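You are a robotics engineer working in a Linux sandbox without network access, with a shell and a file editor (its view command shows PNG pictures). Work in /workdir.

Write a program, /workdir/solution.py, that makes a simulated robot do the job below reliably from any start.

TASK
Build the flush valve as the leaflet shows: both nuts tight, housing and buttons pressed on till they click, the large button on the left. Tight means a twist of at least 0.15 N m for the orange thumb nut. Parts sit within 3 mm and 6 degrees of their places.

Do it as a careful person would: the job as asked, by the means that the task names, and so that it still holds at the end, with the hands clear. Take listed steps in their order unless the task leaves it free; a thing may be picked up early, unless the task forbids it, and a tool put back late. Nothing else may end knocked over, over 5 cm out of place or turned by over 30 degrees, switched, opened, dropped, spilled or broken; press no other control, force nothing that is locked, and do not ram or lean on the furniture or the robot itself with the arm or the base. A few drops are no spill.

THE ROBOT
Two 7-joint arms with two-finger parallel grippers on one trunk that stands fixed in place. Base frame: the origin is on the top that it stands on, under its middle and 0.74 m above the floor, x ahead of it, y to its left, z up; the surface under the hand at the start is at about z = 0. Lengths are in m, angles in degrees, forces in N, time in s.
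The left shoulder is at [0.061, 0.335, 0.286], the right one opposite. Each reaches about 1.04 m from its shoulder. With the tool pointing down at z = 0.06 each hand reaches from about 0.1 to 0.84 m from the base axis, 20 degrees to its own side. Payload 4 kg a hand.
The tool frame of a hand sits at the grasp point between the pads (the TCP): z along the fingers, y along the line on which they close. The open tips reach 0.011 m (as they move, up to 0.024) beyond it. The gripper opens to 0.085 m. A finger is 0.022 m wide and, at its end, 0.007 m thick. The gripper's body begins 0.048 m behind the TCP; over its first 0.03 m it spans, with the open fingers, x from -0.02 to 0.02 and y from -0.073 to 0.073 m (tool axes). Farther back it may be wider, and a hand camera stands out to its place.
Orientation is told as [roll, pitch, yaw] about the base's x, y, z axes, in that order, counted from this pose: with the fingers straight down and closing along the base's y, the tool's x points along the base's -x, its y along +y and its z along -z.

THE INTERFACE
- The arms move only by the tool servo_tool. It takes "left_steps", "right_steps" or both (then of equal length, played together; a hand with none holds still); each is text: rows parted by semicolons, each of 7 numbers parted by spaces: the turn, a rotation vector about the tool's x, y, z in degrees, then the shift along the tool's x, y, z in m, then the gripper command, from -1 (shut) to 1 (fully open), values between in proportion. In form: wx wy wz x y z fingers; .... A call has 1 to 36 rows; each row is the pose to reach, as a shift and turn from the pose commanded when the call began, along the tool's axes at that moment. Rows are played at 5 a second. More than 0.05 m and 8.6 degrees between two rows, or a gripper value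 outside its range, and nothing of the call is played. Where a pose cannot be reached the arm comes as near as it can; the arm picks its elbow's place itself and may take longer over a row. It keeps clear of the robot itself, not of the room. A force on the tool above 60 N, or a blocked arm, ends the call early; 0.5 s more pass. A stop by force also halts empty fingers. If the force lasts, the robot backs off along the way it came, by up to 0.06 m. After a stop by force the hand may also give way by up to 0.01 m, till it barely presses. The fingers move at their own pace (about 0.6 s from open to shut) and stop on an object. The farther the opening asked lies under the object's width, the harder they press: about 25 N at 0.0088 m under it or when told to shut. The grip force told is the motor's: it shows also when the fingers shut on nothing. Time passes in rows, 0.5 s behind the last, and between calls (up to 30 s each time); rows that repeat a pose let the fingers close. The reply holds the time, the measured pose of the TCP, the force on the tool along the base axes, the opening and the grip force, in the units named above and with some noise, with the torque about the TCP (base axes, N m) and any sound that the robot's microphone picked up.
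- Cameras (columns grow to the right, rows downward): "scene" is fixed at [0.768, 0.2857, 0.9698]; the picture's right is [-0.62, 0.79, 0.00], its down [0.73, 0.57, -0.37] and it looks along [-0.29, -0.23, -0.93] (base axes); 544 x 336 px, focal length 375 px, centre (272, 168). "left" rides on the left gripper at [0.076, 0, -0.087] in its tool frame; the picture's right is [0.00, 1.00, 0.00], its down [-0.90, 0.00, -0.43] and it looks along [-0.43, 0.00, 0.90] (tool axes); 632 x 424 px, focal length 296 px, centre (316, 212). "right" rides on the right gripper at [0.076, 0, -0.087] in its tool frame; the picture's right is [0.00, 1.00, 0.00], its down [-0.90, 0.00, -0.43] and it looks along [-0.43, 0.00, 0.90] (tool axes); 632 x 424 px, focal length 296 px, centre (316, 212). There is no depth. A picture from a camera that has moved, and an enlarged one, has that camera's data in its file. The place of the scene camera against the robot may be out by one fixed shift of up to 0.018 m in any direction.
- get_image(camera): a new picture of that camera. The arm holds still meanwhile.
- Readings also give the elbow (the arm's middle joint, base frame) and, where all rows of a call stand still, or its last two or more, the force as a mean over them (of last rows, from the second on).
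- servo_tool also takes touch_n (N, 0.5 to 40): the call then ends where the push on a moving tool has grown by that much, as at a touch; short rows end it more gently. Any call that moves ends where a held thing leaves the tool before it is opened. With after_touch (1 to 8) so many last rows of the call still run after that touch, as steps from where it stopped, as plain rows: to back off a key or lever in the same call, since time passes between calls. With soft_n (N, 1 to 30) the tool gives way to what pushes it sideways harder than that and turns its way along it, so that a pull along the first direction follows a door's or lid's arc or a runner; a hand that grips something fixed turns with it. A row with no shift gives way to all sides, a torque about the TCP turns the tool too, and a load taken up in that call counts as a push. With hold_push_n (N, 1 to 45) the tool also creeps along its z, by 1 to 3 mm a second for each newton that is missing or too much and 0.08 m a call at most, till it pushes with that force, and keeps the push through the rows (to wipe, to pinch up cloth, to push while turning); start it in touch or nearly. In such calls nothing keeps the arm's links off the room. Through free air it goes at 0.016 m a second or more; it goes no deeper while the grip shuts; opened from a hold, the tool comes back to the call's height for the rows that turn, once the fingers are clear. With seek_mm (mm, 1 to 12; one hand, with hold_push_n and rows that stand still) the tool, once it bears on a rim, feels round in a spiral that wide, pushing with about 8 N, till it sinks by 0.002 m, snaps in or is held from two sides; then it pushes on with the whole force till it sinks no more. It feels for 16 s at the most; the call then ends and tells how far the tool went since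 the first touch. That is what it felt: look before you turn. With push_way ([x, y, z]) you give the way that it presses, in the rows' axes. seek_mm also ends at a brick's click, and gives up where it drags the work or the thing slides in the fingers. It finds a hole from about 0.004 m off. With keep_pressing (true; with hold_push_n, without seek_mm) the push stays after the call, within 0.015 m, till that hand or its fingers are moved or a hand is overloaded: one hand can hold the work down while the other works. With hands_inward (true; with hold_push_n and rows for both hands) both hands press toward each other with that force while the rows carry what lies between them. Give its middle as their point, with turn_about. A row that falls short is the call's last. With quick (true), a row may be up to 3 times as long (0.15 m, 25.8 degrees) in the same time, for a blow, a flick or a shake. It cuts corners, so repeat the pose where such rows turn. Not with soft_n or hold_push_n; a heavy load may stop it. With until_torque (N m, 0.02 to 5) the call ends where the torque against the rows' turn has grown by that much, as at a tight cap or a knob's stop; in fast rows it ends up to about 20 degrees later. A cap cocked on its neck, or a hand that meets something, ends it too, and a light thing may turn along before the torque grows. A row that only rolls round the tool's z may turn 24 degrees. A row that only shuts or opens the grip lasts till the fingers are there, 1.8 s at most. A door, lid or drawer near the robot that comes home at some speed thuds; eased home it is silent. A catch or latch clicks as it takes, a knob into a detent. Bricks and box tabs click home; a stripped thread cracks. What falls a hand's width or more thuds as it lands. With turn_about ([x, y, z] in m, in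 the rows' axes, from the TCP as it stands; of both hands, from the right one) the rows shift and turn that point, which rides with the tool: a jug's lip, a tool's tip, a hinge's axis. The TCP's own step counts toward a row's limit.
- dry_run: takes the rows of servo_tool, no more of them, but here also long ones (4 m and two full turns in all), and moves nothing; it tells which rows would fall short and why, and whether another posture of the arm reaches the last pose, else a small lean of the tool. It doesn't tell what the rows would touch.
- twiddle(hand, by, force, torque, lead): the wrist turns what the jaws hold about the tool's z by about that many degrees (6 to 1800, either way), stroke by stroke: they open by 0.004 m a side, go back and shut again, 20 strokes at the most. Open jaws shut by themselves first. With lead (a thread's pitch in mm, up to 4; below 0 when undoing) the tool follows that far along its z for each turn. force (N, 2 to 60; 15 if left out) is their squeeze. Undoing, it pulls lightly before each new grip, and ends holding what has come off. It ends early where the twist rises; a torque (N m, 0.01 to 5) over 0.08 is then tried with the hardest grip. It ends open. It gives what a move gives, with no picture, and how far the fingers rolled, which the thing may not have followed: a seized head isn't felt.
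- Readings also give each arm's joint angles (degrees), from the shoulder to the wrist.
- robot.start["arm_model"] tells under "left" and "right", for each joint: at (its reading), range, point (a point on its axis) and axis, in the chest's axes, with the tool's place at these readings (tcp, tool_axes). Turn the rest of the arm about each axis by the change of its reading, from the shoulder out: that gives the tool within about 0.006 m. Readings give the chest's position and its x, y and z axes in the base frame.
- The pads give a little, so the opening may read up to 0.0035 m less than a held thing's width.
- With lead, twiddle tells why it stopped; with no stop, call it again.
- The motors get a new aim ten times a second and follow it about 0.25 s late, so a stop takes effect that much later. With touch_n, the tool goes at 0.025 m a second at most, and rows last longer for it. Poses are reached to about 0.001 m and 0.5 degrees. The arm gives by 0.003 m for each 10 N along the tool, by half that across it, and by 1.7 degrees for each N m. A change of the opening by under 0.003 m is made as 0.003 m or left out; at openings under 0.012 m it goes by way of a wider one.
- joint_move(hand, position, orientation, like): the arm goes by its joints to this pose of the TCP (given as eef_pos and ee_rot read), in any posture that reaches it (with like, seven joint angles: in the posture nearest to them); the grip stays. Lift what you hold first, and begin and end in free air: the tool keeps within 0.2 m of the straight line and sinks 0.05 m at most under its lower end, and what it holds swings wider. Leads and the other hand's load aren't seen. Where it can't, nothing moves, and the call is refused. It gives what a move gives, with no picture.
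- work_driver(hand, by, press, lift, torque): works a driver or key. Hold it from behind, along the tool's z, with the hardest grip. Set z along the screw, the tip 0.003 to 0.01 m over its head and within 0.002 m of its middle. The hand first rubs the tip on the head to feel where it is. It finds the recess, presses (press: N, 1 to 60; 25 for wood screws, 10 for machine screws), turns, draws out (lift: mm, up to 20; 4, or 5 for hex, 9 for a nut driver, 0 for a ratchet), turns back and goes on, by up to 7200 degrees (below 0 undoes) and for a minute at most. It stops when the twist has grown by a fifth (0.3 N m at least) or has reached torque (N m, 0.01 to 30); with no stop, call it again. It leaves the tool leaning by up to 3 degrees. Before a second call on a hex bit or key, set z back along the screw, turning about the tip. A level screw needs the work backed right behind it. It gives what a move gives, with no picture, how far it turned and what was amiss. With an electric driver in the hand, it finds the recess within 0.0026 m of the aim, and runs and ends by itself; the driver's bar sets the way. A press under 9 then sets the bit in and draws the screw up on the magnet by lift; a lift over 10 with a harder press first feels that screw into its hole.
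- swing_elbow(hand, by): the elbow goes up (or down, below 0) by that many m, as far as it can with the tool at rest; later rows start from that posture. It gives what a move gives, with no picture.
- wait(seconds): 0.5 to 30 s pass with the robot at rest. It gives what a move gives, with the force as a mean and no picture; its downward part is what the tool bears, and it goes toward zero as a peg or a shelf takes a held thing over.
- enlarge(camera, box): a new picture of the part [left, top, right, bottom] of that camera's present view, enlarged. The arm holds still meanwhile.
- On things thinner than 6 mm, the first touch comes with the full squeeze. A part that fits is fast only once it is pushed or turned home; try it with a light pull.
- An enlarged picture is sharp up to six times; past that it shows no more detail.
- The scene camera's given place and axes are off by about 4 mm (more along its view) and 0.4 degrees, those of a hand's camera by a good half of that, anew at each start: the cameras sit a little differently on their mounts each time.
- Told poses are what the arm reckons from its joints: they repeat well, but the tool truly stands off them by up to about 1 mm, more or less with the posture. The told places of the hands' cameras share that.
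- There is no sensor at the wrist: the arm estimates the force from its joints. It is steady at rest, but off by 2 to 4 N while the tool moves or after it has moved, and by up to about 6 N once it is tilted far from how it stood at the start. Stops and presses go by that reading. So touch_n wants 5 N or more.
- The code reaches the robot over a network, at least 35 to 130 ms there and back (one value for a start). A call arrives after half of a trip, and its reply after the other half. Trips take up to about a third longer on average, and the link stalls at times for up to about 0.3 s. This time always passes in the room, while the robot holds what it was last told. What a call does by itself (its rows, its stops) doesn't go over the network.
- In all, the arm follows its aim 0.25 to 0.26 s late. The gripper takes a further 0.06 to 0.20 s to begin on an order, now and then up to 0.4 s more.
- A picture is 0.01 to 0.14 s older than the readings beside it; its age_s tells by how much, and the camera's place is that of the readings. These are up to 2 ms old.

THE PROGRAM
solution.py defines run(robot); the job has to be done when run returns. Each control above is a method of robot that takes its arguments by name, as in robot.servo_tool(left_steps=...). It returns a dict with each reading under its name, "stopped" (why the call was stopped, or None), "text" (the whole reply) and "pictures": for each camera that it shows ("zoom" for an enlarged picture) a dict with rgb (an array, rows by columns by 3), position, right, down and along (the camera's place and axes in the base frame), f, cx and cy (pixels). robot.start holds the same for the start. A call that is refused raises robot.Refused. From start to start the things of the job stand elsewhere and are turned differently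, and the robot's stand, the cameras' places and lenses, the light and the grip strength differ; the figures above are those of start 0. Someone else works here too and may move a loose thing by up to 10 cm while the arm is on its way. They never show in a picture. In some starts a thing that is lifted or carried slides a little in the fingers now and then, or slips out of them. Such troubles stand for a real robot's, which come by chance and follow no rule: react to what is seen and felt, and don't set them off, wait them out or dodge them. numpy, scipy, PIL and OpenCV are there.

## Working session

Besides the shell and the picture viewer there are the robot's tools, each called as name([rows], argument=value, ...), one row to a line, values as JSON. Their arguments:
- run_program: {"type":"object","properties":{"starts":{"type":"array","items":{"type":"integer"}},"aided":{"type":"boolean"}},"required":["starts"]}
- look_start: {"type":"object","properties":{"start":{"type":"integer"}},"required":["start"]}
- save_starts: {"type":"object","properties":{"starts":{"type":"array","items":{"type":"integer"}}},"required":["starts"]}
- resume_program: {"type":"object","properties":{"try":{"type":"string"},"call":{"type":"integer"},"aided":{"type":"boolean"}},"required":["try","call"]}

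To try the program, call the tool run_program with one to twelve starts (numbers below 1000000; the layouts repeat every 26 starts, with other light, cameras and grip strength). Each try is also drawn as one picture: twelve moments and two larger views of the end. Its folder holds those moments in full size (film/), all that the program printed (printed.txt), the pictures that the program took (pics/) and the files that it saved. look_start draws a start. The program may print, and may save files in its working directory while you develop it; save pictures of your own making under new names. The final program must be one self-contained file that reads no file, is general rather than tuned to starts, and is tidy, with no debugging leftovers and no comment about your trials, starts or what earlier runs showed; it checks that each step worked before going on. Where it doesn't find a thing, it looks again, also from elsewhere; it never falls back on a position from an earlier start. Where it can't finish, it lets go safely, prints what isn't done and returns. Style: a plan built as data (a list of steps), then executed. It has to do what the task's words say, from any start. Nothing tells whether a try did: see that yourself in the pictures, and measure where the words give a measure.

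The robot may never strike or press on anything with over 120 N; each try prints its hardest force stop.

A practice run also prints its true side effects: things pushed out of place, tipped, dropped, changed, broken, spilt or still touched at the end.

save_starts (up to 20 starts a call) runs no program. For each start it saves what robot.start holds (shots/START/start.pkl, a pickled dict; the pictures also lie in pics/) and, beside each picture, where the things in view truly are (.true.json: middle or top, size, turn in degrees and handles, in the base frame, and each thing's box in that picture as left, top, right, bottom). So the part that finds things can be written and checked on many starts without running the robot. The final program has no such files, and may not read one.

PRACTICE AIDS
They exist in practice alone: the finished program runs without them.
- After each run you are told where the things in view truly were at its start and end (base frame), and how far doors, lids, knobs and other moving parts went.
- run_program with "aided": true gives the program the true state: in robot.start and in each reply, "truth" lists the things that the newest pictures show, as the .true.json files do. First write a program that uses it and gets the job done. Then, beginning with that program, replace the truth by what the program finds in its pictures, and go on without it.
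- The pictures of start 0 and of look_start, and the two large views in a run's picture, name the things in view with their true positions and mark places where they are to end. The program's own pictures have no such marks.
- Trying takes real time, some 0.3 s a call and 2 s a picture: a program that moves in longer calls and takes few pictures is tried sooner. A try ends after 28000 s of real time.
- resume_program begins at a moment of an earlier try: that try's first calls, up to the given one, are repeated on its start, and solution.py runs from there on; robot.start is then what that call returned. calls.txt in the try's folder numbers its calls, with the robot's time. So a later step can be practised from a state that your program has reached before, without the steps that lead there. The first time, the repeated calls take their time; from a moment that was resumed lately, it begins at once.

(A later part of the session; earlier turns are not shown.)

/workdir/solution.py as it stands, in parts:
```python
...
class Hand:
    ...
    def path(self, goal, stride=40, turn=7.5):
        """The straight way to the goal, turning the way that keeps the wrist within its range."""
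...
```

View /tmp/v/s132.png

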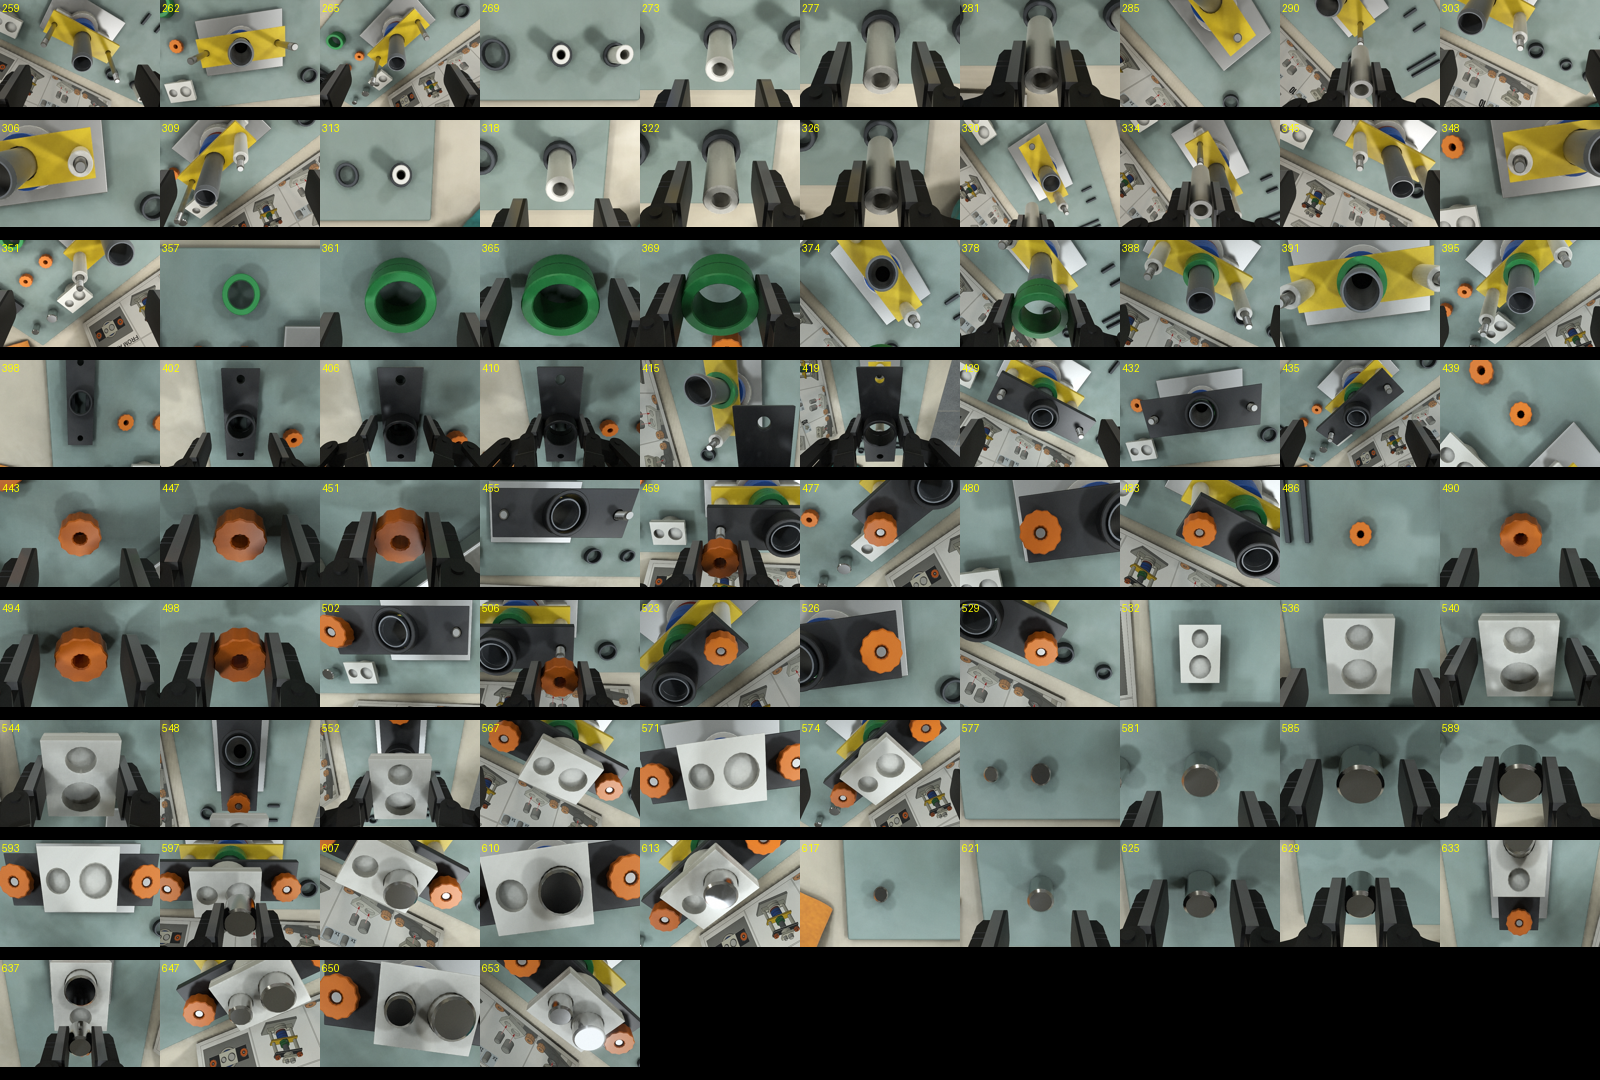

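View /tmp/v/e132.png

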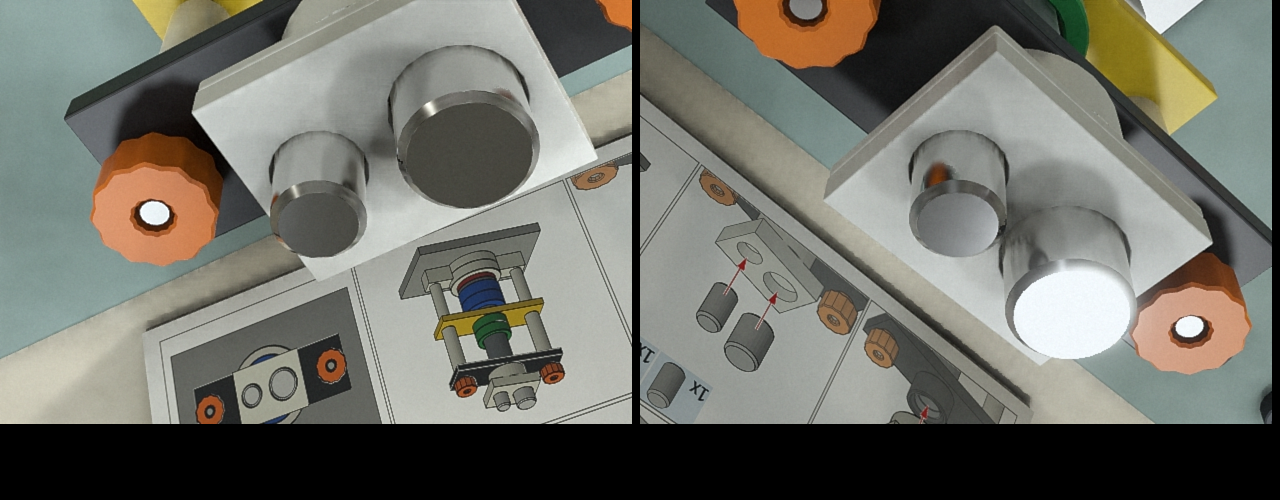

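```bash
cd /workdir && python3 - <<'E'
from PIL import Image, ImageDraw
import glob,os
fs=sorted(glob.glob('runs/042_start132/pics/*.png'))
fs=[f for f in fs if 57<=int(os.path.basename(f)[:3])<=142]
W,H=260,178
n=len(fs); cols=6; rows=(n+cols-1)//cols
im=Image.new('RGB',(cols*W,rows*H))
d=ImageDraw.Draw(im)
for i,f in enumerate(fs):
    a=Image.open(f).convert('RGB'); a.thumbnail((W,H))
    im.paste(a,((i%cols)*W,(i//cols)*H)); d.text(((i%cols)*W+2,(i//cols)*H+2),os.path.basename(f)[:3],fill=(255,255,0))
im.save('/tmp/v/s132a.png'); print(im.size)
E
python3 -m py_compile solution.py && echo ok; grep -n -E "open\(|truth|imwrite|pickle" solution.py
```

```text
(1560, 712)
ok
```

View /tmp/v/s132a.png

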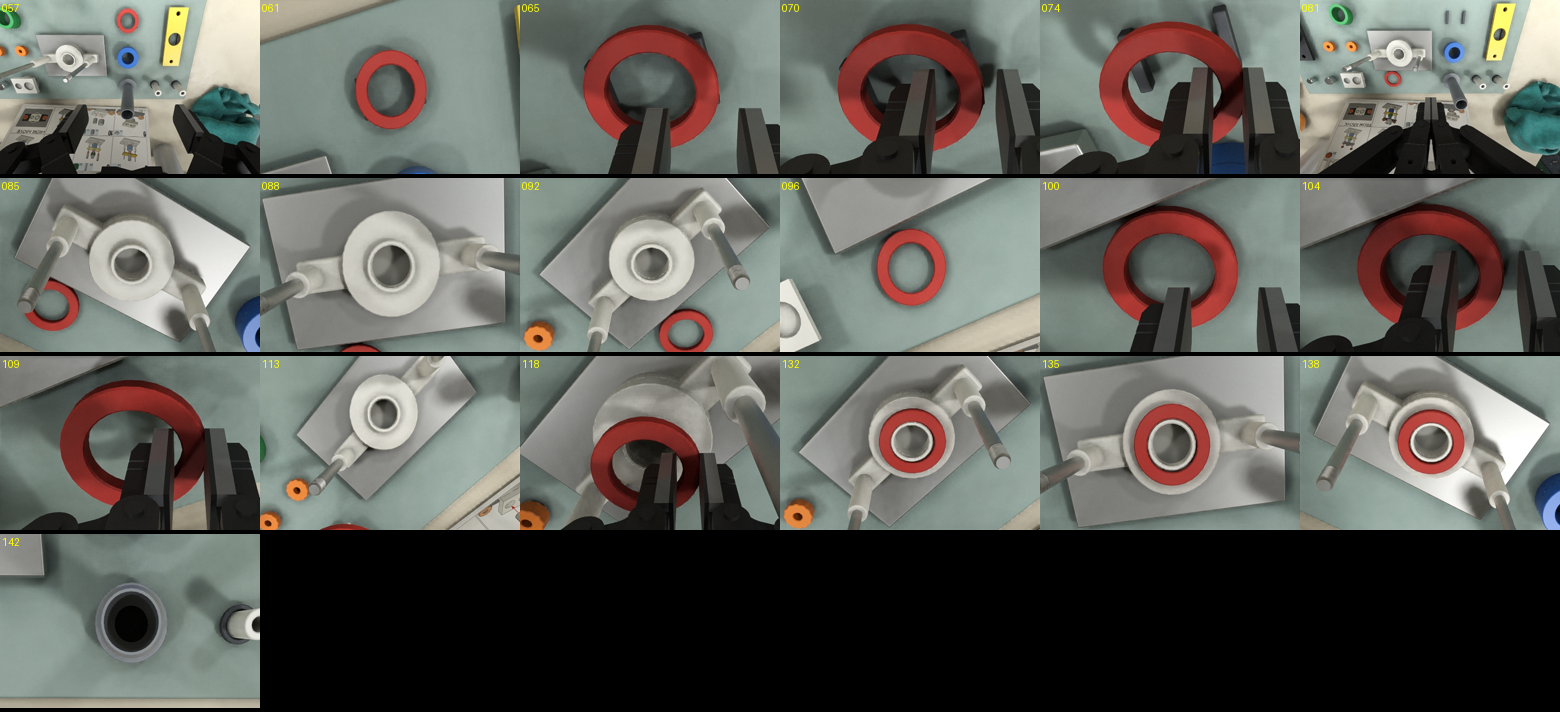

